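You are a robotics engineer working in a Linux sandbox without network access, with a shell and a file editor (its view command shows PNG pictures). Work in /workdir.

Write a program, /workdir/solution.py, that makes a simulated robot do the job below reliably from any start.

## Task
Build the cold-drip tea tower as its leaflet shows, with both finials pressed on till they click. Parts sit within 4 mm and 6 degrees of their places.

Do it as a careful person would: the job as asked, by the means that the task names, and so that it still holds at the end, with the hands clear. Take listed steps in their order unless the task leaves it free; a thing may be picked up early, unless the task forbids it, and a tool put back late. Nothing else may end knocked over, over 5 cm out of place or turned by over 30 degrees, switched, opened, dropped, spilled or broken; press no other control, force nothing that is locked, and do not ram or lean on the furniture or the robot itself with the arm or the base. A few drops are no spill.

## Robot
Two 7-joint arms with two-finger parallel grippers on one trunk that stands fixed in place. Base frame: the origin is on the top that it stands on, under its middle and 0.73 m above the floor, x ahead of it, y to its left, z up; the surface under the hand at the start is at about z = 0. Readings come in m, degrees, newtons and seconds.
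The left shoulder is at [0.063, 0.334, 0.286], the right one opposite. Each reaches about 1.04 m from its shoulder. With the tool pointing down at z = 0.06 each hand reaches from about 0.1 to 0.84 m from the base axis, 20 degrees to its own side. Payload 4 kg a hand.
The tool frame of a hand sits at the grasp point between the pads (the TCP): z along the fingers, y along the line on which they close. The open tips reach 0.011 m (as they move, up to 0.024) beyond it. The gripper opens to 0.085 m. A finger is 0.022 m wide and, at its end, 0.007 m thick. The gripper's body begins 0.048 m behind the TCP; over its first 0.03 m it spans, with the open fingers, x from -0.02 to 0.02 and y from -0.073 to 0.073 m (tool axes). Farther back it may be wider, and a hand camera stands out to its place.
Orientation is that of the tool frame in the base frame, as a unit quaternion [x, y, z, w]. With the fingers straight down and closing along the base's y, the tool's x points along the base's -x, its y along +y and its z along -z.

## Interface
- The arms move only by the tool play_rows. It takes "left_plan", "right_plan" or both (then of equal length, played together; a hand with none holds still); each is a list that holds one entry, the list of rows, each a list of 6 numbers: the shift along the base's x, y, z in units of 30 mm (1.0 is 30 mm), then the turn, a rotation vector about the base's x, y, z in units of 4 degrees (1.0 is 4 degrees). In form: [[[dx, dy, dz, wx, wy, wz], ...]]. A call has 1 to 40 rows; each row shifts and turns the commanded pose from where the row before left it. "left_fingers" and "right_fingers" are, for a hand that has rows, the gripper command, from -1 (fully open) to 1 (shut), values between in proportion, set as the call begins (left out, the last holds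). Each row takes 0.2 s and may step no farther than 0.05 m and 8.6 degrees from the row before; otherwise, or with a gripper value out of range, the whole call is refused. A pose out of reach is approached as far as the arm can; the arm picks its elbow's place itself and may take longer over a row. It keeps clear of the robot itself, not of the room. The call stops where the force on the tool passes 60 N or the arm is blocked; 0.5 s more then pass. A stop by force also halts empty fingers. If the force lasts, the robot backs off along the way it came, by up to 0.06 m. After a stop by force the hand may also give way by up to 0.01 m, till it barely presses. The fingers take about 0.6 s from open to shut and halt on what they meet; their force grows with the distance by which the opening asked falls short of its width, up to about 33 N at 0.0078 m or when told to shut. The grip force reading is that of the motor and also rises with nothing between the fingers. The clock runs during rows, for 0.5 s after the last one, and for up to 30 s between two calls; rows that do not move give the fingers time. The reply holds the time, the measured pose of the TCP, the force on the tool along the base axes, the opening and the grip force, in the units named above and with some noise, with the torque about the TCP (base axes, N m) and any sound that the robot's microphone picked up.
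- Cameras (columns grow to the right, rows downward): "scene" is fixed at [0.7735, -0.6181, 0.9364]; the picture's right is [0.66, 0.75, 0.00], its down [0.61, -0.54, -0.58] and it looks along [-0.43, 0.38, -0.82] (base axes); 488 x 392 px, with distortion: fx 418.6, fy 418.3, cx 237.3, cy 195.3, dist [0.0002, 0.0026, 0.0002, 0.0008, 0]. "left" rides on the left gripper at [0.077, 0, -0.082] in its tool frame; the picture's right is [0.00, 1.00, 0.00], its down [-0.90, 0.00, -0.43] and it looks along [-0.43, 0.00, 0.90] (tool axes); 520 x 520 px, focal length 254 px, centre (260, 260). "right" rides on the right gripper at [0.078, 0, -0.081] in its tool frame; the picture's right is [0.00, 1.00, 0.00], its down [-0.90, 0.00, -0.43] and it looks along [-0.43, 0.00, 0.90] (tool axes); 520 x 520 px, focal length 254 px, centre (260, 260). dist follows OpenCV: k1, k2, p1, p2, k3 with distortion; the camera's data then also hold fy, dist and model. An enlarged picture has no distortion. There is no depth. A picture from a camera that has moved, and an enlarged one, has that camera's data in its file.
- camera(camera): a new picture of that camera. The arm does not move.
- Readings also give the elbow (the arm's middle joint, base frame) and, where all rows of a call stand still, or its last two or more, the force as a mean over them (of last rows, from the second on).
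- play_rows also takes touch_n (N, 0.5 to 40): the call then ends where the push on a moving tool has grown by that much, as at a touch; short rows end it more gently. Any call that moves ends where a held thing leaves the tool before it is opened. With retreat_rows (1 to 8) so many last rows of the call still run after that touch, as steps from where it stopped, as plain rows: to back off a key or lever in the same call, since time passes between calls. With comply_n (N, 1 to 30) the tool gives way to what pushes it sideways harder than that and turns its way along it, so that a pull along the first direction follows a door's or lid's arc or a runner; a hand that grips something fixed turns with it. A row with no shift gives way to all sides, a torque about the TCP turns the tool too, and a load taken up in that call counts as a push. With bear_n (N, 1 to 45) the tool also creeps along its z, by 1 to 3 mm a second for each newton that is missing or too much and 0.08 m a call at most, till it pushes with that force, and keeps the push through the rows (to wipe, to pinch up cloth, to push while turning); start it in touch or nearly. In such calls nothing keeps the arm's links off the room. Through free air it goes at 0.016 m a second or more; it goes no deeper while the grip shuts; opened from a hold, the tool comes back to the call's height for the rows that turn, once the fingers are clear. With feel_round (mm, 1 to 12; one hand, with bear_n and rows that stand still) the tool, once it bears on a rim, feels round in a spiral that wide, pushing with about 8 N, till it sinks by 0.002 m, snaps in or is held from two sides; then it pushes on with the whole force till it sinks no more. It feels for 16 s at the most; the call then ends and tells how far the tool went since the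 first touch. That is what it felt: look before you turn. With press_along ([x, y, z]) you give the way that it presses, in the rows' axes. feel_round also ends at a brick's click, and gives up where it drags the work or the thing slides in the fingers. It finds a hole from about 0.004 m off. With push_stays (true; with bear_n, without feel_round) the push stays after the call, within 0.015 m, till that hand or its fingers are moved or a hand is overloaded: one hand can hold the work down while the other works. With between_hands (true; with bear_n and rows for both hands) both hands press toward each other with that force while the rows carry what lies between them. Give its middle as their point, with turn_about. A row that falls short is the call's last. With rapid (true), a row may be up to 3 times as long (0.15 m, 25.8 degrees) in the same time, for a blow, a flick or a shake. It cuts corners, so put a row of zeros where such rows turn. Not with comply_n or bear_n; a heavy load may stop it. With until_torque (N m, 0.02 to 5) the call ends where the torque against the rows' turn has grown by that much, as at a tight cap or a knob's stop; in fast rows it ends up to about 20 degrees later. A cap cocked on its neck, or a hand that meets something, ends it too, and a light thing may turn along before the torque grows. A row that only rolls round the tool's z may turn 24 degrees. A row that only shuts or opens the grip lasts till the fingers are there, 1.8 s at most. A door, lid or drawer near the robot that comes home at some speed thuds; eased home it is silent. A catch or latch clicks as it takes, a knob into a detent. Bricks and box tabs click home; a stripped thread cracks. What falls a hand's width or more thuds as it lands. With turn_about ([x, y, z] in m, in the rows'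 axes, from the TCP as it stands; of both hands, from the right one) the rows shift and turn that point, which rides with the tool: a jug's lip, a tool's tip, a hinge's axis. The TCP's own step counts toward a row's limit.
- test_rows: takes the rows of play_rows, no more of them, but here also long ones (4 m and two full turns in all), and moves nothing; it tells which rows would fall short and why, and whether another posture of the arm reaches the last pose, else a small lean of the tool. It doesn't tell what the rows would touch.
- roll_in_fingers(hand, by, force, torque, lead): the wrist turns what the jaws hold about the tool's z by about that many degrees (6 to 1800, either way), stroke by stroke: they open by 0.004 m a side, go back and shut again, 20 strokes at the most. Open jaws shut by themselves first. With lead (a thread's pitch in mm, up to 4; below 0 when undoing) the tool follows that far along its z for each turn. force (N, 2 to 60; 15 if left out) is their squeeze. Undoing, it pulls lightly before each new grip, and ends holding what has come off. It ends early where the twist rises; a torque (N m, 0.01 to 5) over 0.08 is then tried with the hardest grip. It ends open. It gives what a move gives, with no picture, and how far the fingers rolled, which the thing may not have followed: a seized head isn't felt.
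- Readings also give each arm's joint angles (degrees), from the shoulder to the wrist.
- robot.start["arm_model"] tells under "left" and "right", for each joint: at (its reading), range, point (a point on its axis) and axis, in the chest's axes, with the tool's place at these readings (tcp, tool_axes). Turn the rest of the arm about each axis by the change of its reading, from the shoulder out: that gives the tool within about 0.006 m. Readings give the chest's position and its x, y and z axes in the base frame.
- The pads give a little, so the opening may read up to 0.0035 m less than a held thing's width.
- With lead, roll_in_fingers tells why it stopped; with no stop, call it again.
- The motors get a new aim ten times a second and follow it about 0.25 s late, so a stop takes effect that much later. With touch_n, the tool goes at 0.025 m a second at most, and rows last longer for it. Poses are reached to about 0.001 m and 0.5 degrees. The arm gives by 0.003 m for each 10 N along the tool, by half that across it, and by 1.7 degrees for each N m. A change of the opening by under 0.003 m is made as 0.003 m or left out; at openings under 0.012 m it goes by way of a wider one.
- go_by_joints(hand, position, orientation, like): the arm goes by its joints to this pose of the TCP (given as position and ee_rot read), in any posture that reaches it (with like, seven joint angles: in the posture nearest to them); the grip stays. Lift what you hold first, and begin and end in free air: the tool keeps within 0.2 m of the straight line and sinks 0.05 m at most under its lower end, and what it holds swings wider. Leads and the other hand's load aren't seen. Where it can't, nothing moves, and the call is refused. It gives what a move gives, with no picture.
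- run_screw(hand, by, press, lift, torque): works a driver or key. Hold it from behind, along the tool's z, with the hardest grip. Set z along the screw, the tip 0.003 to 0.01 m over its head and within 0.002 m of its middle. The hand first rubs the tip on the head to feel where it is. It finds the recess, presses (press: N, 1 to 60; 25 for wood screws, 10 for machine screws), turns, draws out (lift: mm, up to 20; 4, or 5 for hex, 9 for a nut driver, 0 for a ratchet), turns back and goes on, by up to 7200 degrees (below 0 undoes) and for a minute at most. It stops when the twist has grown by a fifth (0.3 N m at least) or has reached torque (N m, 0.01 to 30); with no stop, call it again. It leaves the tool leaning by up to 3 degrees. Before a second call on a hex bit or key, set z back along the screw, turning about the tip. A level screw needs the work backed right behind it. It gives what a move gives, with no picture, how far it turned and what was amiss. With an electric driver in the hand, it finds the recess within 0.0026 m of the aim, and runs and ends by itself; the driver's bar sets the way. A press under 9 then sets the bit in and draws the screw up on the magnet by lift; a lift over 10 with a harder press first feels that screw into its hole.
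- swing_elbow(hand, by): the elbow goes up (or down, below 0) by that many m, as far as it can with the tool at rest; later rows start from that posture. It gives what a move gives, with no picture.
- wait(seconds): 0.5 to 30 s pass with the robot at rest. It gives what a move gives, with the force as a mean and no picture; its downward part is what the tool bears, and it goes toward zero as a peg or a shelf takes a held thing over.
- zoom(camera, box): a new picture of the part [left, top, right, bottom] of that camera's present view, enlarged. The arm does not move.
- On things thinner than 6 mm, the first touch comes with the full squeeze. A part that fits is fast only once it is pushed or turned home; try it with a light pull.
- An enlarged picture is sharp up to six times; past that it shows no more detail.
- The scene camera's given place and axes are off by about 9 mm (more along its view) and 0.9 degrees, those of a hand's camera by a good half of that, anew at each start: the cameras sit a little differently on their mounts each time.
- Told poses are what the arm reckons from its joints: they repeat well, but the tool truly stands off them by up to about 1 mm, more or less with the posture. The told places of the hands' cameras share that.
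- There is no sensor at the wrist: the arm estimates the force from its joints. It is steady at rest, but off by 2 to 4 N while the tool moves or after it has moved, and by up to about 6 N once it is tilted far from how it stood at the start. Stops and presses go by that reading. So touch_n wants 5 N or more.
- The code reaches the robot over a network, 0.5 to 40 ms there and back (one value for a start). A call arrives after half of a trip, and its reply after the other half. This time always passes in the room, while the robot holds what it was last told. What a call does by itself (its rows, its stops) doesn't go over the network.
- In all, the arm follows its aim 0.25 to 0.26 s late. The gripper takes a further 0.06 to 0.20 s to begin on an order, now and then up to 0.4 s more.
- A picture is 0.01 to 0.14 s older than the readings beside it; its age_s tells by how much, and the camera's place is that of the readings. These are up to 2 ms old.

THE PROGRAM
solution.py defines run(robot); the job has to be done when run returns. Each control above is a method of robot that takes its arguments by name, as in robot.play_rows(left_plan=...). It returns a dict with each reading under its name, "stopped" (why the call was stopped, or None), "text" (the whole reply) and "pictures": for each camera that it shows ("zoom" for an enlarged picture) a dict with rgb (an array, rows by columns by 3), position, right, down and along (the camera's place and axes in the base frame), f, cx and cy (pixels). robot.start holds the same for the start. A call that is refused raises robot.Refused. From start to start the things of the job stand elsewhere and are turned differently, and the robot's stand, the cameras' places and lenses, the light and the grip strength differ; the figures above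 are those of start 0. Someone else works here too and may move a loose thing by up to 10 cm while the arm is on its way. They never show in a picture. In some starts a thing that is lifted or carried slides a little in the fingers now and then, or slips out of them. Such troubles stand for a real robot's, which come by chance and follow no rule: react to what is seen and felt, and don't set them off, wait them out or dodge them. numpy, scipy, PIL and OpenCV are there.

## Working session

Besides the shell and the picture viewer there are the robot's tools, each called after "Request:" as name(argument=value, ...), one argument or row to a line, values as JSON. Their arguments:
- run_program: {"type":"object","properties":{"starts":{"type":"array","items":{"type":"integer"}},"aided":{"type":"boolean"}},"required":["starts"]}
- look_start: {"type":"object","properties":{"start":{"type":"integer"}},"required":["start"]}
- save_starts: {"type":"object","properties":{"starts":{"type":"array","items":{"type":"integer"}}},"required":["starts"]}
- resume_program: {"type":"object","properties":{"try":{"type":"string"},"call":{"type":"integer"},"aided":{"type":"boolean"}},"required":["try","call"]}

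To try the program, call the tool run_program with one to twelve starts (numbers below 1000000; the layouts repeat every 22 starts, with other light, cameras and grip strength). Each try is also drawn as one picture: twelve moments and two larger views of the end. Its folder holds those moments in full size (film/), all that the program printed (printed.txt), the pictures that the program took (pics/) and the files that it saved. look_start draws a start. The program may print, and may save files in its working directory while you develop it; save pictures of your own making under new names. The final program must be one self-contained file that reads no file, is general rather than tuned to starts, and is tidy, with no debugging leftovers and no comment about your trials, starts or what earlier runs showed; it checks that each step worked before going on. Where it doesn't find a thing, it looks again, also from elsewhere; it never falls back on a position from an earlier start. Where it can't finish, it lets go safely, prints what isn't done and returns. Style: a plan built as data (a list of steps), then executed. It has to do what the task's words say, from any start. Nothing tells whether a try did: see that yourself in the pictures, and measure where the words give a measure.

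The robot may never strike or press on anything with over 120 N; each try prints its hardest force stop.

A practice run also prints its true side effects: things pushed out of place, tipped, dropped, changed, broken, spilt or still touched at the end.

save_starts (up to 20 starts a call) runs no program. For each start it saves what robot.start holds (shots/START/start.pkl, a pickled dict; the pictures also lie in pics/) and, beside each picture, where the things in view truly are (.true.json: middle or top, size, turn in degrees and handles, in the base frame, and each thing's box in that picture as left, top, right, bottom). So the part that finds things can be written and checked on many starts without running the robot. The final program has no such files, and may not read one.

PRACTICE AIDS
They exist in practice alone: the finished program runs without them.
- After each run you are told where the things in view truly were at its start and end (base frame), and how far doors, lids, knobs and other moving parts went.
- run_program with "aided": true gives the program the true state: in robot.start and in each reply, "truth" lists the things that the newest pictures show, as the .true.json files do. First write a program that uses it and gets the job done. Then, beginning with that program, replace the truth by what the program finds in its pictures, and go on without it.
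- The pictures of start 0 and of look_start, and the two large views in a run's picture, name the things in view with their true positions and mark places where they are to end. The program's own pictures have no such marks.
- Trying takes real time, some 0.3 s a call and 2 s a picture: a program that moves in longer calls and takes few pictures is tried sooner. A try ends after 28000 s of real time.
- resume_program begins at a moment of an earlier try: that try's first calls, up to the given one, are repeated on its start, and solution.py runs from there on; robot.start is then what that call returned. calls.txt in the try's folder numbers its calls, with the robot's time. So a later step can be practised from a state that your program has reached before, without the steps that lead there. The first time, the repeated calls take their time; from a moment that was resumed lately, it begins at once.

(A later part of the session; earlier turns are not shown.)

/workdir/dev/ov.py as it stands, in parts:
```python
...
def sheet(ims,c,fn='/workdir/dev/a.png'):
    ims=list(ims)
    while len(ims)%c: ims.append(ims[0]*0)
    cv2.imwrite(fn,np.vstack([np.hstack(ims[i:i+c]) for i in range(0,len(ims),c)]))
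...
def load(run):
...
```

```bash
cd /workdir; cat dev/src/30_arm.py dev/src/40_bench.py
```

```text
# ---------------------------------------------------------------- arms: reach and clearance

FULL_OPENING = 85
MAST = [rod([0, 0, 0], [0, 0, 60], 52), box(np.eye(4), [0, 0, 75], (48, 32, 25)),
        box(np.eye(4), [-25, 0, 108], (100, 30, 22)), rod([0, 0, 100], [-230, 0, 1000], 26)]
JOINT_LIMITS = np.array([[-165, 165], [-35, 100], [12, 141], [-150, 150], [12, 114], [-160, 160]])


def finger_tip(opening):
    """How far the finger tips reach beyond the grasp point."""
    return np.sqrt(57.15 ** 2 - (36.8 - (FULL_OPENING - opening) / 2) ** 2) - 32.7


def hand_spheres(opening):
    """The hand as spheres (x, y, z, radius) in the tool frame."""
    tip, pad = finger_tip(opening), opening / 2
    finger = [(x, pad + 3, tip - 3, 3) for x in (-8, 0, 8)]
    finger += [(x, pad + 7, tip - back, 7) for x in (-5, 5) for back in (14, 24, 34)]
    finger += [(x, y, z, 13) for x in (-7, 7) for y, z in
               ((pad + 9, tip - 49), (pad + 20, tip - 56), (pad / 2 + 38, -68), (56, -86), (26, -63), (8, -61))]
    finger += [(62, 27, -152, 27)]
    body = [(0, 0, z, 44) for z in range(-122, -320, -38)]
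    body += [(0, 0, -92, 26), (-38, 0, -96, 20), (-38, 0, -116, 20), (85, 0, -100, 25), (55, 0, -118, 12)]
    return np.array(body + finger + [(x, -y, z, r) for x, y, z, r in finger], float)


def finger_blocks(tool, opening):
    """The fingers and the palm, as they stand in the way of the hand's camera."""
    tip, pad = finger_tip(opening), opening / 2
    blocks = [box(tool, [0, 0, -90], (38, 80, 38))]
    for side in (-1, 1):
        root, knuckle = np.array([0, side * 12.7, -84]), np.array([0, side * (pad + 7), tip - 51])
        link = rod(root, knuckle, 6.5)
        blocks += [box(tool, [0, side * (pad + 3.7), tip - 19], (11, 3.7, 19)),
                   box(tool, [0, side * (pad + 10), tip - 34], (13.5, 7, 25)),
                   box(tool, [0, side * (pad + 30), tip - 72], (15, 23, 30)),
                   Block(tool @ link.frame, (6.5, 20, link.half[2] + 6))]
    return blocks


def tool_axes(poses):
    """The tool's axes, as columns, at these hand poses."""
    ahead, tilt = level(poses[..., 3]), np.radians(poses[..., 4:5])
    x = ahead * np.cos(tilt) - UP * np.sin(tilt)
    z = -ahead * np.sin(tilt) - UP * np.cos(tilt)
    return np.stack([x, np.cross(z, x), z], -1)


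def tool_frame(pose):
    frame = np.eye(4)
    frame[:3, :3], frame[:3, 3] = tool_axes(pose), pose[:3]
    return frame


def pose_with(point_in_tool, point, heading, tilt):
    """The hand pose that brings a point of the tool frame to a point of the room."""
    pose = np.array([0, 0, 0, heading, tilt], float)
    pose[:3] = point - tool_axes(pose) @ point_in_tool
    return pose


def shifted(poses, shift):
    return poses + np.append(shift, [0, 0])


def raised(poses, height):
    return shifted(poses, UP * height)


class Arm:
    """One arm: its geometry, where it stands and what it holds."""

    def __init__(self, name, start):
        self.name = name
        model = start["arm_model"][name]
        points = 1000 * (np.array(model["point"] + [model["tcp"]]) + start["chest position"])
        self.start_points, self.start_axes, self.start_joints = points, np.array(model["axis"]), model["at"]
        self.start_turn = np.transpose(model["tool_axes"])
        self.shoulder = np.array([points[0, 0], points[0, 1], points[1, 2]])
        self.upper, self.fore, self.hand = np.linalg.norm(points[[3, 5, 7]] - points[[1, 3, 5]], axis=1)
        self.sense = -np.sign(model["axis"][0][2])    # the right arm is the left one's mirror image
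        self.mount = np.eye(4)                        # how the camera truly sits, against what is told
        self.held = None
        self.grip = None                              # the held part's frame in the tool frame
        self.read(start)
        self.camera = np.linalg.inv(self.frame) @ View(start["pictures"][name], self).told
        self.focal = start["pictures"][name]["f"]

    def read(self, reply):
        self.frame = np.eye(4)
        self.frame[:3, :3] = Rotation.from_quat(reply[self.name + "_ee_rot"]).as_matrix()
        self.frame[:3, 3] = 1000 * np.array(reply[self.name + "_position"])
        self.opening = 1000 * reply[self.name + "_opening"]
        self.force = np.array(reply[self.name + "_wrist_force"])
        self.joints = np.array(reply[self.name + "_joint angles"], float)
        if self.held:
            self.held.frame = self.frame @ self.grip

    @property
    def pose(self):
        heading = heading_of(self.frame[:3, 1]) + 90
        along = self.frame[:3, 2]
        tilt = np.degrees(np.arctan2(-along @ level(heading), -along[2]))
        return np.array([*self.frame[:3, 3], heading, tilt])

    def posture(self, poses):
        """Joint angles (the third is left out: it is zero), elbow and wrist, elbow up."""
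        axes = tool_axes(poses)
        wrist = poses[..., :3] - self.hand * axes[..., 2]
        reach = wrist - self.shoulder
        bearing, out = heading_of(reach), np.hypot(reach[..., 0], reach[..., 1])
        cosine = (out ** 2 + reach[..., 2] ** 2 - self.upper ** 2 - self.fore ** 2) / (2 * self.upper * self.fore)
        bend = np.arccos(np.clip(cosine, -1, 1))
        lift = np.arctan2(out, reach[..., 2]) - np.arctan2(self.fore * np.sin(bend),
                                                           self.upper + self.fore * np.cos(bend))
        ahead = level(bearing)
        elbow = self.shoulder + self.upper * (ahead * np.sin(lift)[..., None] + UP * np.cos(lift)[..., None])
        along, side = unit(wrist - elbow), np.cross(UP, ahead)
        turn = np.stack([np.cross(side, along), side, along], -2) @ axes
        angles = np.degrees([lift, bend, np.arctan2(turn[..., 1, 2], turn[..., 0, 2]),
                             np.arccos(np.clip(turn[..., 2, 2], -1, 1)),
                             np.arctan2(-turn[..., 2, 1], turn[..., 2, 0])])
        return np.stack([-bearing, *angles], -1), elbow, wrist

    def joint_angles(self, pose):
        angles = self.posture(pose)[0]
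        return np.insert(angles * [self.sense, 1, 1, self.sense, 1, self.sense], 2, 0)

    def joint_room(self, poses):
        """How far the tightest joint stays from its limit."""
        angles = self.posture(poses)[0]
        return np.minimum(angles - JOINT_LIMITS[:, 0], JOINT_LIMITS[:, 1] - angles).min(-1)

    def follow(self, poses):
        """Where the elbow will be along these poses, as the arm gets there with the least joint motion."""
        joints, elbows = self.joints.copy(), []
        for pose in poses:
            points, axes, turn = self.start_points.copy(), self.start_axes.copy(), self.start_turn
            for i, angle in enumerate(np.radians(joints - self.start_joints)):
                swing = cv2.Rodrigues(axes[i] * angle)[0]
                points[i + 1:] = points[i] + (points[i + 1:] - points[i]) @ swing.T
                axes[i + 1:], turn = axes[i + 1:] @ swing.T, swing @ turn
            jacobian = np.vstack([np.cross(axes, points[7] - points[:7]).T / 1000, axes.T])
            wanted = np.append((pose[:3] - points[7]) / 1000, cv2.Rodrigues(tool_axes(pose) @ turn.T)[0])
            joints += np.degrees(jacobian.T @ np.linalg.solve(jacobian @ jacobian.T + 1e-5 * np.eye(6), wanted))
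            elbows.append(points[3])
        return np.array(elbows)

    def clearance(self, poses, opening, blocks, load=None, elbow=None):
        """The least gap between the arm, with points of a load, and the blocks, per pose."""
        spheres = hand_spheres(opening)
        if load is not None:
            spheres = np.vstack([spheres, np.column_stack([load, np.zeros(len(load))])])
        _, elbow_up, wrist = self.posture(poses)
        elbow = elbow_up if elbow is None else elbow
        links = [wrist + (elbow - wrist) * t for t in np.linspace(0, 1, 6)]
        links += [elbow + (self.shoulder - elbow) * t for t in (0.15, 0.3, 0.45)]
        points = np.concatenate([poses[:, None, :3] + spheres[:, :3] @ tool_axes(poses).transpose(0, 2, 1),
                                 np.stack(links, 1)], 1)
        radii = np.append(spheres[:, 3], np.full(len(links), 52))
        gap = np.full(len(poses), 60.0)
        for block in blocks:
            near = block.distance(poses[:, :3]) < 900 if max(block.half) > 110 else \
                block.distance(points[:, ::4]).min(1) < 130
            if near.any():
                gap[near] = np.minimum(gap[near], (block.distance(points[near]) - radii).min(1))
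        return gap

    def pedestal(self):
        x, y, z = self.shoulder
        return [rod([x, y, 0], [x, y, z + 50], 58), rod([x, y, z - 110], [x, y, z + 65], 85)]

    def blocks(self, pose):
        """This arm at a pose, as an obstacle for the other one."""
        _, elbow, wrist = self.posture(pose)
        frame = tool_frame(pose)
        return [rod(self.shoulder, elbow + 60 * unit(elbow - self.shoulder), 90),
                rod(elbow, wrist + 50 * unit(wrist - elbow), 90),
                rod(placed(frame, [25, 0, 50]), placed(frame, [25, 0, -350]), 115)]

    def polar(self, pose):
        """A pose as distance and bearing from the shoulder, z, heading against the bearing, and tilt."""
        out = pose[:2] - self.shoulder[:2]
        return np.array([np.hypot(*out), heading_of(out), pose[2], wrap(pose[3] - heading_of(out)), pose[4]])

    def from_polar(self, polar):
        polar = np.asarray(polar, float)
        place = self.shoulder[:2] + polar[..., :1] * level(polar[..., 1])[..., :2]
        return np.concatenate([place, polar[..., 2:3], polar[..., 1:2] + polar[..., 3:4], polar[..., 4:]], -1)

    def sweep(self, corners, stride=36, turn=7.5):
        """Poses, a row apart, along arcs about the shoulder through these polar corners."""
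        poses = [self.from_polar(corners[:1])]
        for a, b in itertools.pairwise(corners):
            d = b - a
            length = np.linalg.norm([d[0], np.radians(d[1]) * max(a[0], b[0]), d[2]])
            rows = int(np.ceil(max(length / stride, np.hypot(d[1] + d[3], d[4]) / turn, abs(d[1]) / turn)))
            if length > 0.01 or rows > 0:
                poses.append(self.from_polar(a + d * np.arange(1, rows + 1)[:, None] / max(rows, 1)))
        return np.vstack(poses)


# ---------------------------------------------------------------- the bench and what stands on it

TABLE_DEPTH = 800
LEAFLET_WIDTH, LEAFLET_DEPTH, LEAFLET_HEIGHT = 420, 193, 265
TILTS = (0, -15, 15, -30, 30, -42)


@dataclass
class Bench:
    """What is known of the table and of the things on it."""
    arms: list
    edge: np.ndarray = None       # on the table's front edge, x along it, y away from the wall
    leaflet: np.ndarray = None    # at the middle of its lower edge, x towards its back
    base: Thing = None
    holders: list = field(default_factory=list)
    loose: list = field(default_factory=list)
    built: dict = field(default_factory=dict)

    def room(self):
        """The blocks that never move."""
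        blocks = MAST + [block for arm in self.arms for block in arm.pedestal()]
        if self.edge is not None:
            blocks.append(Block(self.edge @ frame_at([0, -TABLE_DEPTH - 215, 500]), (2000, 200, 1000)))
            blocks.append(Block(self.edge @ frame_at([-1000, -430, 40]), (840, 250, 40)))
        if self.leaflet is not None:
            slope = np.degrees(np.arctan2(LEAFLET_DEPTH, LEAFLET_HEIGHT))
            face = self.leaflet @ frame_at([LEAFLET_DEPTH / 2, 0, LEAFLET_HEIGHT / 2], 0, slope)
            blocks.append(Block(face @ frame_at([15, 0, 0]),
                                (20, LEAFLET_WIDTH / 2 + 4, np.hypot(LEAFLET_DEPTH, LEAFLET_HEIGHT) / 2 + 4)))
            blocks.append(Block(self.leaflet @ frame_at([170, 0, 60]), (80, LEAFLET_WIDTH / 2, 60)))
        return blocks

    def things(self):
        return [thing for thing in [self.base, *self.holders, *self.loose, *self.built.values()] if thing]

    def park_pose(self, arm):
        """Where an idle arm waits: the left one beside the table, the right one over the leaflet."""
        along = 0 if self.edge is None else heading_of(self.edge[:3, 0])
        return arm.from_polar([380, along + (65 if arm.name == "left" else 14), 430, 0, 0])

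    def obstacles(self, arm, without=None, extra=(), parked=True):
        """All that an arm has to keep clear of, but for the table top."""
        other = next(a for a in self.arms if a is not arm)
        things = [thing for thing in [*self.things(), *extra] if thing is not without]
        return (self.room() + other.blocks(self.park_pose(other) if parked else other.pose)
                + [block for thing in things for block in thing.blocks()])

    def seat(self, step):
        return self.base.frame @ frame_at([step.x, 0, step.z])


TABLE_TOP = Block(frame_at([0, 0, -500]), (3000, 3000, 500))


# ---------------------------------------------------------------- choosing grasps and paths

def ready_opening(kind):
    """How far the fingers open to reach round a part and to let go of it."""
    return min(FULL_OPENING, kind.width + 18)


def lift_height(thing):
    """How far over its grasp the hand is clear of a part, and the part of its holder."""
    if not thing.upright:
        return 50
    return max(thing.kind.height - thing.kind.grip_low + 22, 60)


def grasps(thing):
    """The hand poses that take hold of a part."""
    kind, tip = thing.kind, finger_tip(thing.kind.width)
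    if kind.slab or not thing.upright:
        along = heading_of(thing.frame[:3, 0] if kind.slab else thing.axis)
        headings = (along, along + 180)
    else:
        headings = range(0, 360, 15)
    poses = []
    for heading, tilt in itertools.product(headings, TILTS):
        aside = np.clip(tilt / 7.5, -4, 4)
        cosine, side_drop = np.cos(np.radians(tilt)), (11 - abs(aside)) * abs(np.sin(np.radians(tilt)))
        if thing.upright:
            depth = 6
            point = thing.foot + UP * (kind.grip_low + depth * cosine + side_drop)
        else:
            point = thing.foot + thing.axis * kind.grip_lying
            depth = min((point[2] - 2 - side_drop) / cosine, 15)
        poses.append(pose_with([aside, 0, tip - depth], point, heading, tilt))
    return np.array(poses)


def upright_tilt(grip):
    """The hand's tilt at which a part, held so, stands upright."""
    return np.degrees(np.arctan2(-grip[0, 2], -grip[2, 2]))


def placements(kind, grip, seat):
    """The hand poses that put a part, held so, upright on a seat."""
    if kind.slab:
        along = heading_of(seat[:3, 0]) + np.degrees(np.arcsin(grip[1, 0] * np.sign(grip[0, 0])))
        headings = (along, along + 180)
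    else:
        headings = heading_of(seat[:3, 0]) + np.arange(0, 360, 15)
    return np.array([pose_with(grip[:3, 3], seat[:3, 3], heading, upright_tilt(grip)) for heading in headings])


def awkwardness(arm, poses, opening, rise, blocks):
    """A cost for working at each pose and up to a height over it; infinite where that can't be done."""
    column = np.stack([raised(poses, height) for height in np.linspace(0, rise, 4)], 1)
    room = arm.joint_room(column).min(1)
    cost = np.full(len(poses), np.inf)
    able = np.flatnonzero(room > 0)
    if len(able):
        gap = arm.clearance(column[able].reshape(-1, 5), opening, blocks).reshape(len(able), -1).min(1)
        gap = np.minimum(gap, arm.clearance(poses[able], opening, [TABLE_TOP]) + 8)
        _, lift, *_, twist = arm.posture(poses[able])[0].T
        cost[able] = np.where(gap < 2.5, np.inf, 20 / np.clip(gap, 2.5, 30) + 8 / (np.minimum(room[able], 30) + 2)
                              + (twist / 130) ** 2 + (np.minimum(lift - 10, 0) / 20) ** 2)
    return cost


def placement_costs(bench, arm, thing, grip, seat, extra=()):
    poses = placements(thing.kind, grip, seat)
    if abs(poses[0, 4]) > 92:
        return poses, np.full(len(poses), np.inf)
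    blocks = bench.obstacles(arm, thing, extra)
    rise = max(thing.kind.plunge + 35, lift_height(Thing(thing.kind, seat)) - 10)
    return poses, awkwardness(arm, poses, ready_opening(thing.kind), rise, blocks) + (poses[:, 4] / 60) ** 2


def ways(bench, thing, seat, extra=()):
    """The ways (cost, arm, grasp) to take a part and put it on a seat, the best first."""
    found = []
    for arm in bench.arms:
        poses = grasps(thing)
        costs = awkwardness(arm, poses, ready_opening(thing.kind), lift_height(thing),
                            bench.obstacles(arm, thing, extra))
        if thing.upright:
            costs += (poses[:, 4] / 20) ** 2
        onward = {}
        for cost, pose in zip(costs, poses):
            if np.isfinite(cost):
                grip = np.linalg.inv(tool_frame(pose)) @ thing.frame
                tilt = round(upright_tilt(grip))
                if tilt not in onward:
                    onward[tilt] = placement_costs(bench, arm, thing, grip, seat, extra)[1].min()
                found.append((cost + onward[tilt], arm, pose))
    return sorted((way for way in found if np.isfinite(way[0])), key=lambda way: way[0])


def route(arm, goal, opening, blocks):
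    """Poses, a row apart, that lead the arm and its load clear of the blocks to a goal."""
    load = placed(arm.grip, surface_points(arm.held.kind)) if arm.held else None
    start, end = arm.polar(arm.pose), arm.polar(goal)
    blocks = blocks + [TABLE_TOP]
    ends = np.array([arm.pose, goal])
    elbows = np.vstack([arm.follow(ends[:1]), arm.posture(goal)[1]])
    gaps, rooms = arm.clearance(ends, opening, blocks, load, elbows), arm.joint_room(ends)

    def over(corner, z):
        """The corner, raised towards z as far as the arm can follow."""
        for height in np.arange(max(z, corner[2]), corner[2], -20):
            if arm.joint_room(arm.from_polar([*corner[:2], height, *corner[3:]])) > 0:
                return np.array([*corner[:2], height, *corner[3:]])
        return corner

    def candidates():
        yield [start, end]
        for z in range(int(min(start[2], end[2])) + 40, 520, 40):
            yield [start, over(start, z), over(end, z), end]
        chance = np.random.default_rng(0)
        for _ in range(400):
            z = chance.uniform(250, 520)
            vias = [(start + (end - start) * t) * [0, 1, 0, 1, chance.uniform()]
                    + [chance.uniform(250, 600), chance.normal(0, 12), z, chance.normal(0, 30), 0]
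                    for t in sorted(chance.uniform(0, 1, chance.integers(1, 3)))]
            yield [start, over(start, z * chance.uniform(0.3, 1)), *vias, over(end, z * chance.uniform(0.3, 1)), end]

    for wanted in (30, 14):
        for corners in candidates():
            fine = arm.sweep(corners, 14, 4)
            if arm.joint_room(fine).min() < min(0, rooms.min() - 1):
                continue
            away = np.linalg.norm(fine[:, None, :3] - ends[:, :3], axis=2)
            needed = np.minimum((gaps - 1.5 + 0.12 * np.maximum(away - 50, 0)).min(1), wanted)
            if (arm.clearance(fine[::3], opening, blocks, load) >= needed[::3]).all() and \
                    (arm.clearance(fine, opening, blocks, load, arm.follow(fine)) >= needed).all():
                legs = [arm.sweep([a, b]) for a, b in itertools.pairwise(corners) if np.abs(a - b).max() > 0.01]
                return np.vstack(legs or [goal[None]])
    raise Setback(f"no clear path for the {arm.name} hand")
```

```bash
cd /workdir; cat dev/src/50_view.py dev/src/60_rig.py
```

```text
# ---------------------------------------------------------------- pictures

class View:
    """A picture from a hand's camera, with the place of that hand."""

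    def __init__(self, picture, arm):
        self.arm, self.tool = arm, arm.frame
        self.fingers = finger_blocks(arm.frame, arm.opening)
        self.rgb = np.asarray(picture["rgb"], np.float32)
        self.focal, self.centre = picture["f"], np.array([picture["cx"], picture["cy"]]) - 0.5
        self.told = np.eye(4)
        self.told[:3, :3] = Rotation.from_matrix(
            np.column_stack([picture["right"], picture["down"], picture["along"]])).as_matrix()
        self.told[:3, 3] = 1000 * np.array(picture["position"])

    @property
    def frame(self):
        return self.told @ self.arm.mount

    @property
    def eye(self):
        return self.frame[:3, 3]

    def project(self, points):
        local = within(self.frame, points)
        return local[..., :2] / np.maximum(local[..., 2:], 1) * self.focal + self.centre

    def shows(self, pixels, margin=0):
        return ((pixels > margin) & (pixels < np.array(self.rgb.shape[1::-1]) - 1 - margin)).all(-1)

    def sample(self, image, points):
        """An image of this view, read where a table of points shows."""
        pixels = self.project(points).astype(np.float32)
        return cv2.remap(image, pixels, None, cv2.INTER_LINEAR, borderMode=cv2.BORDER_REPLICATE)


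# ---------------------------------------------------------------- fitting outlines to edges

def outline(kind, eye):
    """Points on the edges of a part as seen from the eye, and the edges' directions, in its own frame."""
    lines, points, directions = [], [], []
    spacing = np.clip(kind.radius / 6, 1.5, 4)
    if kind.slab:
        length, width, height = kind.slab
        corners = np.array([[length, width, 0], [-length, width, 0], [-length, -width, 0], [length, -width, 0]])
        for a, b in zip(corners, np.roll(corners, 1, 0)):
            lines += [(a, b), (a + UP * height, b + UP * height), (a, a + UP * height)]
    tiers = [(*low, *high, 0) for low, high in itertools.pairwise(kind.profile) if high[1] > low[1]]
    for r0, z0, r1, z1, x in tiers + [(r, kind.slab[2], r, top, x) for r, top, x in kind.pegs]:
        out = eye - [x, 0, z0]
        cosine = (r0 + (r1 - r0) * out[2] / (z1 - z0)) / max(np.hypot(*out[:2]), 1e-6)
        if abs(cosine) < 0.95:
            for side in level(heading_of(out) + np.degrees(np.arccos(cosine)) * np.array([-1, 1])):
                lines.append((side * r0 + [x, 0, z0], side * r1 + [x, 0, z1]))
    for a, b in lines:
        count = round(np.linalg.norm(b - a) / spacing)
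        points += [a + (b - a) * (i + 0.5) / count for i in range(count)]
        directions += [unit(b - a)] * count
    for radius, *place in kind.rings:
        count = max(16, round(2 * np.pi * radius / spacing))
        points += list(circle(radius, *place, count=count))
        directions += list(np.cross(UP, circle(1, 0, count=count)))
    return np.array(points), np.array(directions)


def visible_outline(thing, eye, blocks):
    """The points and directions of a thing's outline that neither it nor the blocks hide."""
    points, directions = outline(thing.kind, within(thing.frame, eye))
    points, directions = placed(thing.frame, points), directions @ thing.frame[:3, :3].T
    hidden = points[:, 2] < -1
    for block in thing.blocks(min) if thing.kind.tint != "glass" else []:
        hidden |= block.hides(eye, points, -0.1)
    for block in blocks:
        hidden |= block.hides(eye, points, 0.6)
    return points[~hidden], directions[~hidden]


@dataclass
class Edges:
    """For points on an outline: the edges that a picture shows across it."""
    points: np.ndarray
    across: np.ndarray        # square to the outline and to the line of sight
    pixel: np.ndarray         # the size of a pixel at the point
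    offsets: np.ndarray       # how far across the strongest few edges lie
    strengths: np.ndarray     # from 0 for grain to 1 for a plain edge

    @staticmethod
    def joined(parts):
        return Edges(*(np.concatenate(column) for column in zip(*(vars(part).values() for part in parts))))

    def lever(self, pivot):
        """How far each point moves across for a shift and for a turn about the pivot."""
        return np.hstack([self.across, np.radians(np.cross(self.points - pivot, self.across))])

    def match(self, moved, tolerance):
        """How well each edge meets its point, once the points have moved across by so much."""
        width = np.hypot(tolerance, 0.6 * self.pixel)[:, None]
        return self.strengths * np.exp(-0.5 * ((self.offsets - moved[..., None]) / width) ** 2)


def find_edges(view, thing, blocks, reach, few=4):
    """Look for edges across a thing's outline, up to a distance; None if too little of it shows."""
    points, directions = visible_outline(thing, view.eye, blocks + view.fingers)
    shown = view.shows(view.project(points), 3)
    if shown.sum() < 8:
        return None
    points, directions = points[shown], directions[shown]
    across = unit(np.cross(directions, points - view.eye))
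    pixel = within(view.frame, points)[:, 2] / view.focal
    step = 0.6 * np.median(pixel)
    blur = max(1.7, min(reach / 12, 0.8) / step)
    side = int(reach / step + 2 * blur + 2)
    line = points[:, None] + across[:, None] * (step * np.arange(-side, side + 1))[:, None]
    colours = np.mean([view.sample(view.rgb, line + directions[:, None] * along * max(step, 0.25))
                       for along in (-3, -1.5, 0, 1.5, 3)], axis=0)
    slope = np.linalg.norm(gaussian_filter1d(colours, blur, axis=1, order=1, mode="nearest"), axis=2)
    left, middle, right = slope[:, :-2], slope[:, 1:-1], slope[:, 2:]
    places = np.arange(1 - side, side) + (left - right) / np.minimum(2 * (left + right - 2 * middle), -1e-9)
    grain = (0.4 + 0.008 * colours.mean(2)[:, 1:-1]) / blur * 1.5
    rival = maximum_filter1d(middle, 2 * int(3.5 * blur) + 1, axis=1) + 1e-6
    strengths = (middle > left) * (middle >= right) * middle ** 2 / (middle ** 2 + grain ** 2) * np.sqrt(middle / rival)
    best = np.argsort(-strengths, axis=1)[:, :few]
    return Edges(points, across, pixel, np.take_along_axis(np.clip(places, -side, side), best, 1) * step,
                 np.take_along_axis(strengths, best, 1))


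def settle(edges, lever, change, tolerances):
    """The change, in units of its own spread, that draws the points onto the edges nearest to them."""
    rows = np.arange(len(lever))
    for tolerance in tolerances:
        match = edges.match(lever @ change, tolerance)
        best = match.argmax(1)
        weights = match[rows, best] / (0.5 ** 2 + edges.pixel ** 2)
        change = np.linalg.solve((lever.T * weights) @ lever + np.eye(len(change)),
                                 (lever.T * weights) @ edges.offsets[rows, best])
    return change


def moved(frame, pivot, change):
    """The frame after a shift and a turn about the pivot, both along the base's axes."""
    return frame_at(pivot) @ nudged(np.eye(4), change) @ frame_at(-pivot) @ frame


def fit(views, thing, freedoms, blocks):
    """Move a thing till its outline meets the edges in the views; how well it does, and on how many points.

    Each row of freedoms is a shift and a turn by which the thing may be off.
    """
    freedoms = np.array(freedoms, float)
    size = np.linalg.norm(freedoms[:, :3], axis=1) + np.radians(np.linalg.norm(freedoms[:, 3:], axis=1)) * \
        max(thing.kind.radius, thing.kind.height / 2)
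    for reach in (size.max() + 1, min(size.max(), 3), 1.5):
        found = [edges for view in views if (edges := find_edges(view, thing, blocks, reach))]
        if not found:
            return 0.0, 0
        edges, pivot = Edges.joined(found), thing.middle
        lever = edges.lever(pivot) @ freedoms.T
        tolerance, change = max(reach / 7, 0.3), np.zeros(len(freedoms))
        if reach > size.max():
            guesses = qmc.Halton(len(freedoms), seed=0).random(min(13 ** len(freedoms), 2000)) * 2 - 1
            some = np.linspace(0, len(lever) - 1, min(len(lever), 300)).astype(int)
            fewer = Edges(*(column[some] for column in vars(edges).values()))
            change = guesses[fewer.match(guesses @ lever[some].T, tolerance).max(2).sum(1).argmax()]
        change = settle(edges, lever, change, np.geomspace(tolerance, max(tolerance / 2, 0.25), 6))
        thing.frame = moved(thing.frame, pivot, change @ freedoms)
    return edges.match(lever @ change, 0.4).max(1).mean(), len(lever)


def sliding(reach, turn=0):
    """The freedoms of a thing that stays on its level."""
    return [[reach, 0, 0, 0, 0, 0], [0, reach, 0, 0, 0, 0]] + [[0, 0, 0, 0, 0, turn]] * bool(turn)


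def calibrate(arm, views, thing, blocks):
    """Work out how the arm's camera truly sits from views of one thing; how well all then agrees."""
    spread = np.diag([6, 6, 6, 0.7, 0.7, 0.7])
    freedoms = np.array(sliding(15, 3))
    for reach in (16, 9, 5, 3, 2):
        found, levers = [], []
        for view in views:
            if edges := find_edges(view, thing, blocks, reach):
                own = -edges.lever(view.eye) @ np.kron(np.eye(2), view.frame[:3, :3]) @ spread
                found.append(edges)
                levers.append(np.hstack([own, edges.lever(thing.middle) @ freedoms.T]))
        if not found:
            return 0.0
        edges, lever = Edges.joined(found), np.vstack(levers)
        change = settle(edges, lever, np.zeros(9), np.geomspace(reach / 2, reach / 6, 10))
        arm.mount = nudged(arm.mount, change[:6] @ spread)
        thing.frame = moved(thing.frame, thing.middle, change[6:] @ freedoms)
    return edges.match(lever @ change, 0.4).max(1).mean()

# ---------------------------------------------------------------- the robot's controls

PICTURE_SIZE = 520


class Rig:
    """The robot's controls in this program's units; it keeps the arms' readings up to date."""

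    def __init__(self, robot):
        self.robot = robot
        self.arms = [Arm(name, robot.start) for name in ("left", "right")]

    def call(self, control, **arguments):
        try:
            reply = getattr(self.robot, control)(**arguments)
        except self.robot.Refused as refusal:
            raise Setback(f"{control} was refused: {refusal}") from refusal
        for arm in self.arms:
            if arm.name + "_position" in reply:
                arm.read(reply)
        return reply

    def picture(self, arm, around=None):
        """A picture from a hand's camera, enlarged to just hold the points around, if given."""
        if around is None:
            return View(self.call("camera", camera=arm.name)["pictures"][arm.name], arm)
        local = within(arm.frame @ arm.camera @ arm.mount, around)
        pixels = np.clip(local[:, :2] / np.maximum(local[:, 2:], 1) * arm.focal + PICTURE_SIZE / 2, 0, PICTURE_SIZE)
        low, high = pixels.min(0), pixels.max(0)
        size = np.clip((high - low).max(), PICTURE_SIZE / 6, PICTURE_SIZE)
        corner = np.clip((low + high - size) / 2, 0, PICTURE_SIZE - size)
        window = np.floor(corner).astype(int).tolist() + (np.floor(corner) + int(size)).astype(int).tolist()
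        return View(self.call("zoom", camera=arm.name, box=window)["pictures"]["zoom"], arm)

    def play(self, arm, poses, opening=None, **options):
        """Play one row for each pose, forty to a call, till a call is stopped."""
        frames = np.array([arm.frame] + [tool_frame(pose) for pose in poses])
        turns = Rotation.from_matrix(frames[1:, :3, :3] @ frames[:-1, :3, :3].transpose(0, 2, 1))
        rows = np.hstack([np.diff(frames[:, :3, 3], axis=0) / 30, turns.as_rotvec(degrees=True) / 4])
        if opening is not None:
            options[arm.name + "_fingers"] = float(1 - 2 * opening / FULL_OPENING)
        for first in range(0, len(rows), 40):
            reply = self.call("play_rows", **{arm.name + "_plan": [rows[first:first + 40].tolist()]}, **options)
            if reply["stopped"] or "out of reach" in reply["text"]:
                break
        return reply

    def line(self, arm, goal, stride=30, **options):
        """Go straight to a pose near by."""
        start = arm.pose
        change = goal - start
        change[3] = wrap(change[3])
        rows = int(max(np.linalg.norm(change[:3]) / stride, np.linalg.norm(change[3:]) / 7)) + 1
        return self.play(arm, start + change * np.arange(1, rows + 1)[:, None] / rows, **options)

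    def fingers(self, arm, opening):
        self.call("play_rows", **{arm.name + "_plan": [[[0] * 6]],
                                  arm.name + "_fingers": float(1 - 2 * opening / FULL_OPENING)})

    def unfold(self, arm, pose):
        """Go to a pose by the joints, into the posture with the elbow up."""
        self.call("go_by_joints", hand=arm.name, position=(pose[:3] / 1000).tolist(),
                  orientation=Rotation.from_matrix(tool_axes(pose)).as_quat().tolist(),
                  like=arm.joint_angles(pose).tolist())
```

```bash
cd /workdir; cat dev/survey_tail.py dev/rec.py dev/ov.py dev/dims.py dev/layouts.py
```

```text
LEAF={0: ([293.0, -177.0], None), 1: ([327.0, 123.0], [642.0, -46.0, -91.0]), 2: ([320.0, 110.0], [455.0, -157.0, -70.0]), 3: ([309.0, -321.0], None), 4: ([301.0, -134.0], None), 5: ([300.0, 143.0], [518.0, -111.0, -80.0]), 6: ([350.0, 115.0], [439.0, -177.0, -82.0]), 7: ([426.0, -153.0], [368.0, -531.0, -139.0]), 8: ([371.0, 90.0], [475.0, -94.0, -81.0]), 9: ([304.0, -201.0], [323.0, -501.0, -132.0]), 10: ([384.0, -138.0], None), 11: ([390.0, -210.0], None), 12: ([342.0, -175.0], [415.0, -568.0, -131.0]), 13: ([380.0, 69.0], [588.0, -95.0, -89.0]), 14: ([299.0, -167.0], [366.0, -519.0, -141.0]), 15: ([405.0, -43.0], [457.0, -546.0, -138.0]), 16: ([265.0, -288.0], [332.0, -553.0, -134.0]), 17: ([333.0, 97.0], [440.0, -194.0, -99.0]), 18: ([264.0, -116.0], None), 19: ([400.0, -61.0], [331.0, -512.0, -141.0]), 20: ([312.0, 111.0], [477.0, -165.0, -72.0]), 21: ([302.0, 250.0], None)}

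def overlook(bench, arm, point, distances=(470, 400), tilts=(0, -15, 15, -30, 25)):
    bearing = heading_of(point - arm.shoulder)
    poses = np.array([pose_with([70, 0, d - 82], point, bearing + turn, tilt) for d in distances for tilt in tilts for turn in (0, -45, 45, -90, 90)])
    cost = awkwardness(arm, poses, 85, 0, bench.obstacles(arm)) + (poses[:, 4] / 30) ** 2 + (400 - poses[:,2]) / 100
    cost[poses[:,2]<330]=np.inf
    return cost.min(), arm, poses[cost.argmin()]
def run(robot):
    robot=_Rec(robot)
    try:
        rig=Rig(robot); bench=Bench(rig.arms); L,R=rig.arms; devs=[]
        def go(arm,goal,extra=[]):
            r=rig.play(arm,route(arm,goal,arm.opening,bench.obstacles(arm,parked=False)+extra))
            e=np.linalg.norm(arm.pose[:3]-goal[:3]); devs.append(int(np.linalg.norm(np.array(r[arm.name+'_elbow'])*1000-arm.posture(arm.pose)[1])))
            if e>3 or r['stopped']: print('go',arm.name,arm.polar(goal).round(),'err',e.round(1),r['stopped'],arm.joints.round(),[l for l in r['text'].split('\n') if 'reach' in l])
        for arm in rig.arms:
            if arm.pose[2]<340: rig.line(arm,raised(arm.pose,340-arm.pose[2]))
        for arm in rig.arms: rig.unfold(arm,bench.park_pose(arm))
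        rig.picture(R)
        go(L,L.from_polar([400,-20,420,0,0])); rig.picture(L)
        T=[t for _,_,r in robot.log for t in r.get('truth',[])]+robot.start['truth']
        get=lambda n:[t for t in T if t['name']==n][0]
        a=0 if get('walnut column')['centre'][1]>0 else -45
        bench.edge=frame_at(level(a+90)*390,a)
        b=get('tower base'); base=frame_at(np.array(b['centre'])*[1000,1000,0],b['yaw'])
        lf=min(LEAF.values(),key=lambda x:np.linalg.norm(x[0]-base[:2,3]))[1]
        go(R,bench.park_pose(R))
        looks=[min((overlook(bench,arm,placed(bench.edge,[u,v,0])) for arm in rig.arms),key=lambda x:x[0]) for u,v in [(60,-200),(300,-130),(560,-200),(560,-480),(320,-480),(90,-520)]]
        for arm in rig.arms:
            for c,a_,pose in looks:
                if a_ is arm: go(arm,pose); rig.picture(arm)
            if arm is L: go(arm,bench.park_pose(arm))
        if lf: bench.leaflet=frame_at([*lf[:2],0],lf[2])
        slab=[box(np.eye(4),[0,0,65],(2000,2000,65))]
        for arm in rig.arms[::-1]:
            robot.log.append(('calib',arm.name,{}))
            bearing=heading_of(base[:3,3]-arm.shoulder)
            for turn,tilt,d in [(-100,0,250),(-40,-25,270),(0,0,370),(40,25,270),(100,0,250)]:
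                P=np.array([pose_with([55,0,d-82+up],base[:3,3],bearing+turn*k,tilt*m) for k in (1,.7,.3) for m in (1,.5,-1) for up in (0,60)])
                c=awkwardness(arm,P,85,0,bench.obstacles(arm)+slab)+np.arange(len(P))*.3
                if np.isfinite(c.min()):
                    go(arm,P[c.argmin()],slab); rig.picture(arm)
                    rig.picture(arm,placed(base,circle(130,22)))
            go(arm,bench.park_pose(arm),slab); robot.log.append(('parked',arm.name,{}))
        print('time',robot.log[-2][2]['time'],'real',round(_tm.time()-robot.t0),'elbow',devs,[a.joints[2] for a in rig.arms])
    finally: robot.save()

import pickle as _pk, time as _tm
class _Rec:
    def __init__(s,robot): s._r=robot; s.start=robot.start; s.Refused=robot.Refused; s.log=[]; s.n=0; s.t0=_tm.time()
    def __getattr__(s,name):
        def f(**kw):
            try: r=getattr(s._r,name)(**kw)
            except s.Refused as e:
                s.log.append((name,kw,str(e))); raise
            q=dict(r); q['pictures']={k:{**p,'rgb':cv2.imencode('.png',np.ascontiguousarray(p['rgb']))[1]} for k,p in r.get('pictures',{}).items()}
            s.log.append((name,kw,q)); return r
        return f
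    def save(s): _pk.dump((s.start,s.log),open('log.pkl','wb'))
import sys,glob,pickle,json,time; sys.path.insert(0,'/workdir/dev')
from layouts import *
def corners(b):
    if b.round: P=np.vstack([circle(b.half[0],z,count=32) for z in (-b.half[2],b.half[2])])
    else: P=np.array(list(itertools.product(*[(-h,h) for h in b.half])))
    return placed(b.frame,P)
def draw_blocks(v,im,blocks,col=(0,255,0),k=1):
    for b in blocks:
        P=corners(b); P=P[within(v.frame,P)[:,2]>3]
        if len(P)<3: continue
        uv=np.clip((v.project(P)+0.5)*k-0.5,-3000,3000)
        cv2.polylines(im,[cv2.convexHull((uv*16).astype(np.int32))],True,col,1,cv2.LINE_AA,4)
def old_view(name,st,mount):
    d=pickle.load(open(name+'.pkl','rb')); h='left' if 'left_position' in d['tool'] else 'right'
    a=Arm(h,st); a.read(d['tool']); a.mount=mount; d['rgb']=cv2.imread(name+'.png')[:,:,::-1]; v=View(d,a); v.truth=d['truth']; return v
def sheet(ims,c,fn='/workdir/dev/a.png'):
    ims=list(ims)
    while len(ims)%c: ims.append(ims[0]*0)
    cv2.imwrite(fn,np.vstack([np.hstack(ims[i:i+c]) for i in range(0,len(ims),c)]))
ALL=dict(NAMES); ALL.update({'column rack':RACK,'shelf rest':REST})
def decode(p): return {**p,'rgb':cv2.imdecode(p['rgb'],1)}
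def true_things(T):
    out=[]
    for t in T:
        if t['name'] in ALL:
            k=ALL[t['name']]; c=np.array(t['centre'])*1000.
            f=frame_at(c,t['yaw']+180,t['tilt']) if t['tilt']>30 else frame_at(c,t['yaw'])
            f[:3,3]=c-f[:3,2]*k.height/2
            if k in (RACK,REST): f[2,3]=0
            th=Thing(k,f)
            if not any(o.kind is k and np.linalg.norm(o.foot-th.foot)<8 for o in out): out.append(th)
    return out
def load(run):
    st,log=pickle.load(open(glob.glob(f'/workdir/runs/{run}/log.pkl')[0],'rb'))
    arms={h:Arm(h,st) for h in ('left','right')}; views=[]; T=list(st.get('truth',[])); phase='survey'
    for name,kw,r in log:
        if name=='calib': phase='calib'
        if not isinstance(r,dict): continue
        for a in arms.values():
            if a.name+'_position' in r: a.read(r)
        T+=r.get('truth',[])
        if name in ('camera','zoom') and kw['camera']!='scene':
            v=View(decode(r['pictures']['zoom' if name=='zoom' else kw['camera']]),arms[kw['camera']]); v.phase=phase; v.zoom=name=='zoom'; views.append(v)
    return st,arms,views,true_things(T),T
def vec(f): return np.r_[f[:3,3],Rotation.from_matrix(f[:3,:3]).as_rotvec(degrees=True)]
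def draw_thing(v,im,thing,blocks=[],col=(0,255,0),k=1,off=(0,0)):
    P,_=visible_outline(thing,v.eye,blocks+v.fingers)
    for u in (v.project(P)+0.5)*k-0.5-off:
        if abs(u).max()<5000: cv2.circle(im,tuple((u*16).astype(int).tolist()),12,col,-1,cv2.LINE_AA,4)
def crop(v,thing,S=380,blocks=[],col=(0,255,0),pad=1.25,gain=1.3,others=[]):
    P=placed(thing.frame,surface_points(thing.kind)); u=np.clip(v.project(P),0,520); c=(u.min(0)+u.max(0))/2; w=max((u.max(0)-u.min(0)).max()*pad,10); k=S/w; off=(c+0.5)*k-0.5-S/2
    im=cv2.warpAffine(v.rgb[:,:,::-1].astype("u1"),np.array([[k,0,0.5*k-0.5-off[0]],[0,k,0.5*k-0.5-off[1]]]),(S,S),flags=cv2.INTER_CUBIC)
    im=np.clip(im*float(gain),0,255).astype('u1').copy()
    if col: draw_thing(v,im,thing,blocks,col,k,off)
    for o,c2 in others: draw_thing(v,im,o,blocks,c2,k,off)
    return im
np.set_printoptions(suppress=True,precision=2,linewidth=200)
from ov import *
def group_stats(samples):
    """samples: list of (thing, Edges) -> per edge group dr,dz"""
    G={}
    for th,e in samples:
        k=th.kind; L=within(th.frame,e.points); A=e.across@th.frame[:3,:3]
        m=e.match(np.zeros(len(L)),0.7); j=m.argmax(1); o=e.offsets[np.arange(len(L)),j]; w=m.max(1); m2=e.match(np.zeros(len(L)),0.4).max(1)
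        for p,a,oo,ww,w2 in zip(L,A,o,w,m2):
            key=None
            for r,*pl in k.rings:
                x=pl[1] if len(pl)>1 else 0
                if abs(p[2]-pl[0])<1e-3 and abs(np.hypot(p[0]-x,p[1])-r)<1e-3: key=('ring',r,pl[0]); n=unit(np.array([p[0]-x,p[1],0]))
            if key is None and k.slab and (abs(abs(p[0])-k.slab[0])<1e-3 or abs(abs(p[1])-k.slab[1])<1e-3):
                ex,ey=abs(abs(p[0])-k.slab[0])<1e-3,abs(abs(p[1])-k.slab[1])<1e-3
                n=unit(np.array([np.sign(p[0])*ex,np.sign(p[1])*ey,0.])); key=('slab','corner' if ex and ey else 'end' if ex else 'side',round(p[2]) if not(ex and ey) else 0)
            if key is None:
                x=min([0]*(not k.slab)+[g[2] for g in k.pegs],key=lambda x:abs(p[0]-x)); n=unit(np.array([p[0]-x,p[1],0]))
                key=('sil',[i for i,(a_,b_) in enumerate(itertools.pairwise(k.profile)) if a_[1]<p[2]<b_[1]][:1].__repr__(),0)
            G.setdefault((k.name,)+key,[]).append((a@n,a[2],oo,ww,w2))
    for key in sorted(G,key=str):
        g=np.array(G[key]); W=g[:,3]; X=g[:,:2]
        sol=np.linalg.solve((X.T*W)@X+np.eye(2)*2,(X.T*W)@g[:,2]); res=g[:,2]-X@sol
        print(key,'n',len(g),'dr %.2f dz %.2f'%tuple(sol),'rms %.2f'%np.sqrt((W*res**2).sum()/W.sum()),'match %.2f'%g[:,4].mean())
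if __name__=='__main__':
  S=[];E=[]
  for s in range(22,33):
    st,arms,views,things,T=load(f'015_start{s}')
    tb=[t for t in things if t.kind is BASE][0]
    for h,a in arms.items():
        b=Thing(BASE,nudged(tb.frame,np.array([4,-4,0,0,0,2.])))
        vs=[v for v in views if v.arm is a and (v.phase=='survey' or v.zoom)]
        q=calibrate(a,vs,b,MAST); per=[]
        for v in vs:
            if v.zoom:
                c=Thing(BASE,b.frame.copy()); fit([v],c,sliding(2,1),[]); per.append(np.linalg.norm(c.foot-b.foot))
                S.append((c,find_edges(v,c,[],2)))
        print(s,h[0],'q %.2f'%q,vec(a.mount),'base err',vec(np.linalg.inv(tb.frame)@b.frame)[[0,1,5]],'per-view',np.round(per,1))
  group_stats(S)
import json,pickle,glob,numpy as np,time
src=''.join(open(f).read() for f in sorted(glob.glob('/workdir/dev/src/[1-6]*.py')))
exec(compile(src,'src','exec'))
NAMES={'tower base':BASE,'drip flask':FLASK,'walnut column':WALNUT,'brass column':BRASS,'tower shelf':SHELF,'short brew glass':BREW,'leaf basket':BASKET,'tall water glass':WATER,'tank lid':LID,'drip needle':NEEDLE,'tower finial':FINIAL}
def thing_of(t):
    k=NAMES[t['name']]; c=np.array(t['centre'])*1000.
    f=frame_at(c,t['yaw']+180,t['tilt']) if t['tilt']>30 else frame_at(c,t['yaw'])
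    f[:3,3]=c-f[:3,2]*k.height/2
    return Thing(k,f)
def truth_of(s):
    th={}
    for c in ['scene','left','right']:
        for t in json.load(open(f'/workdir/shots/{s}/pics/000_{c}.true.json'))['things']:
            th[(t['name'],tuple(t['centre']))]=t
    return list(th.values())
def holders_of(loose):
    n=[t for t in loose if t.kind is NEEDLE][0]; cols=[t for t in loose if t.kind in (WALNUT,BRASS)]
    h=heading_of(n.frame[:3,0]); c=n.foot*[1,1,0]-level(h)*73
    sh=[t for t in loose if t.kind is SHELF]
    return [Thing(RACK,frame_at(c,h)),Thing(REST,frame_at((sh[0].foot+sh[1].foot)/2*[1,1,0],heading_of(sh[0].frame[:3,0])))]
def bench_of(s):
    st=pickle.load(open(f'/workdir/shots/{s}/start.pkl','rb')); b=Bench([Arm('left',st),Arm('right',st)])
    T=truth_of(s); th=[thing_of(t) for t in T if t['name'] in NAMES]
    b.base=[t for t in th if t.kind is BASE][0]; b.loose=[t for t in th if t.kind is not BASE]; b.holders=holders_of(b.loose)
    a=0 if b.holders[0].foot[1]>0 else -45
    b.edge=frame_at(level(a+90)*390,a)
    for t in T:
        if t['name']=='leaflet':
            h=t['yaw']+90; b.leaflet=frame_at(np.array(t['centre'])*[1000,1000,0]-level(h)*96.5,h)
    return b
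if __name__=='__main__':
  for s in range(22):
    b=bench_of(s); out=[]; t0=time.time()
    if s==3:
        for t in truth_of(s):
            if t['name']=='column rack': print(t,b.holders[0].foot)
        for t in b.loose:
            if t.kind in (WALNUT,BRASS,NEEDLE): print(t.kind.name,placed(np.linalg.inv(b.holders[0].frame),t.foot).round(1))
    for st in PLAN:
        if st.action!='seat': continue
        c=[t for t in b.loose if t.kind is st.kind]
        if not c: out.append(st.kind.name[:4]+':?'); b.built[st]=Thing(st.kind,b.seat(st)); continue
        w=sorted([(w[0][0],i,w[0]) for i,t in enumerate(c) for w in [ways(b,t,b.seat(st))] if w])
        i=w[0][1] if w else 0
        out.append(st.kind.name[:4]+(':%s%d/%.1f'%(w[0][2][1].name[0],w[0][2][2][4],w[0][0]) if w else ':NONE'))
        b.loose.remove(c[i]); b.built[st]=Thing(st.kind,b.seat(st))
    print(s,' '.join(out),'%.0fs'%(time.time()-t0))
```

```bash
cd /workdir/dev; cat > t2.py <<'E'
from ov import *
import sys
s=int(sys.argv[1])
st,arms,views,things,T=load(f'015_start{s}')
vs=[v for v in views if v.phase=='survey']
print(len(vs),len(views))
sheet([cv2.resize(v.rgb[:,:,::-1].astype('u1'),(480,480),interpolation=cv2.INTER_AREA) for v in vs],4)
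E
python t2.py 25
```

```text
8 28
```

View /workdir/dev/a.png

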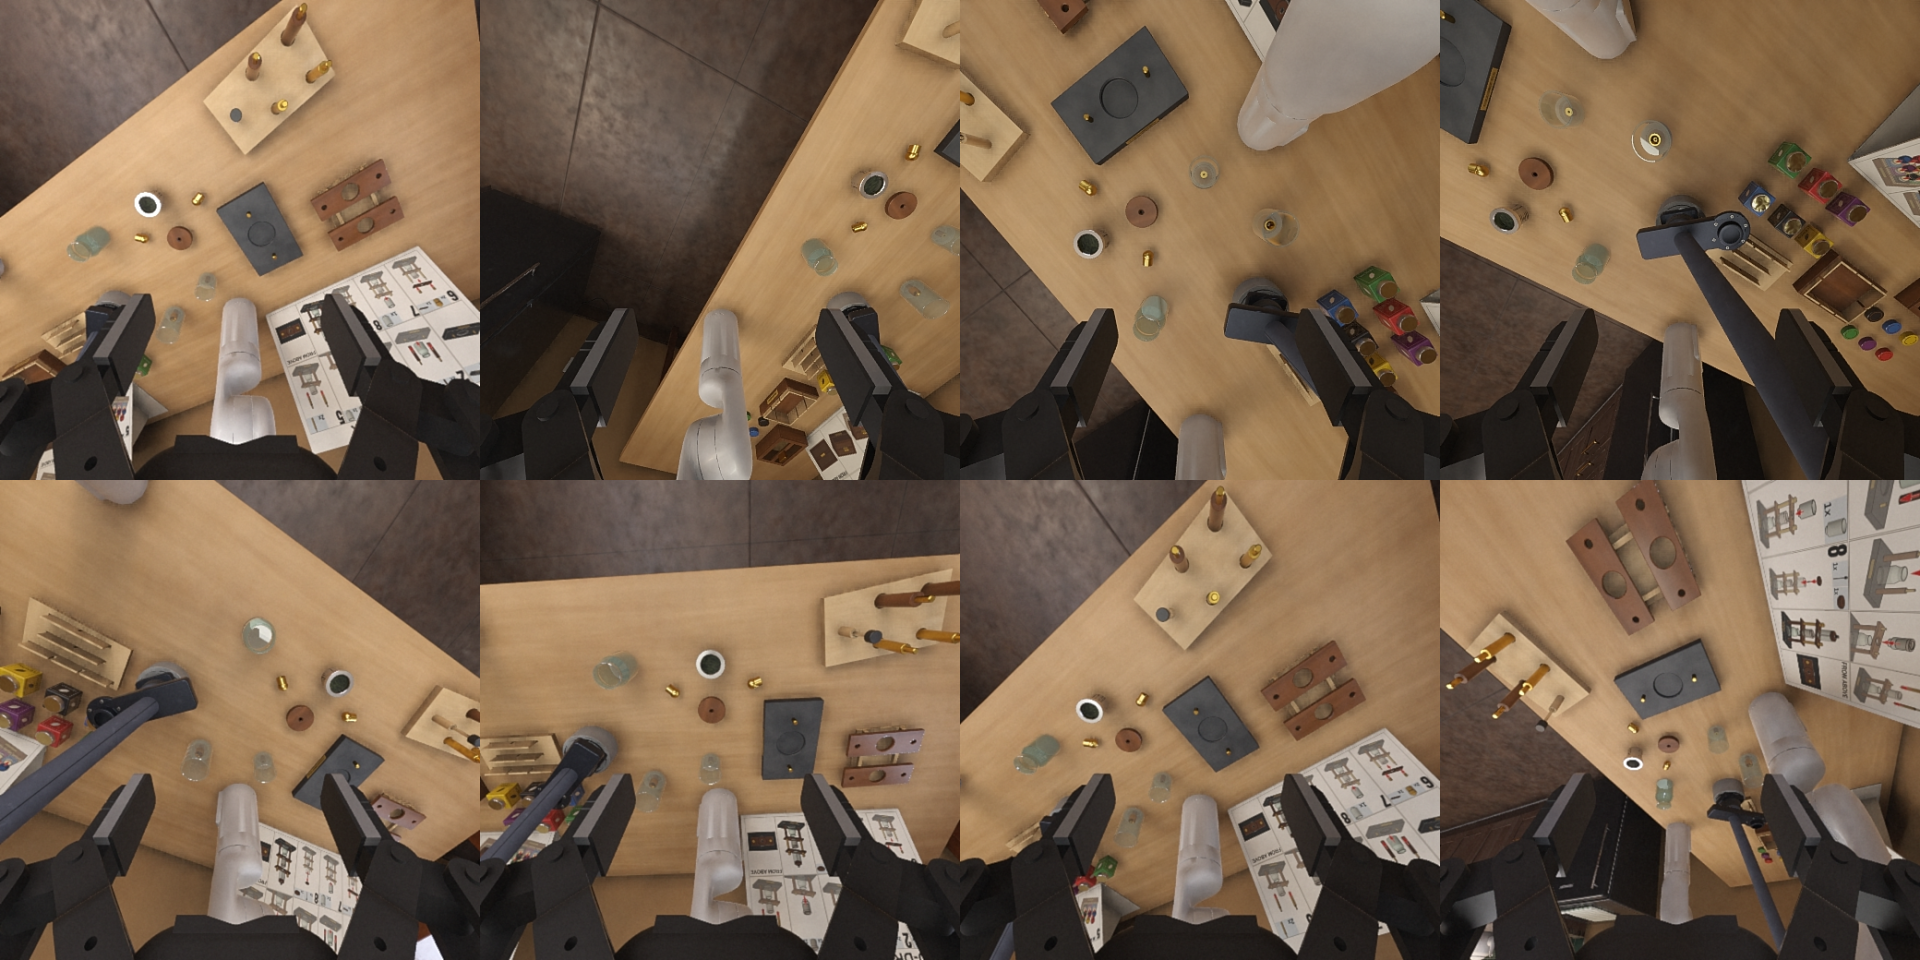

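```bash
cd /workdir/dev; cat > t2.py <<'E'
from ov import *
ims=[]
for s in range(22,33):
    st,arms,views,things,T=load(f'015_start{s}')
    vs=[v for v in views if v.phase=='survey']
    ims.append(cv2.resize(vs[5].rgb[:,:,::-1].astype('u1'),(480,480),interpolation=cv2.INTER_AREA))
sheet(ims,4)
E
python t2.py
```

```text
(no output)
```

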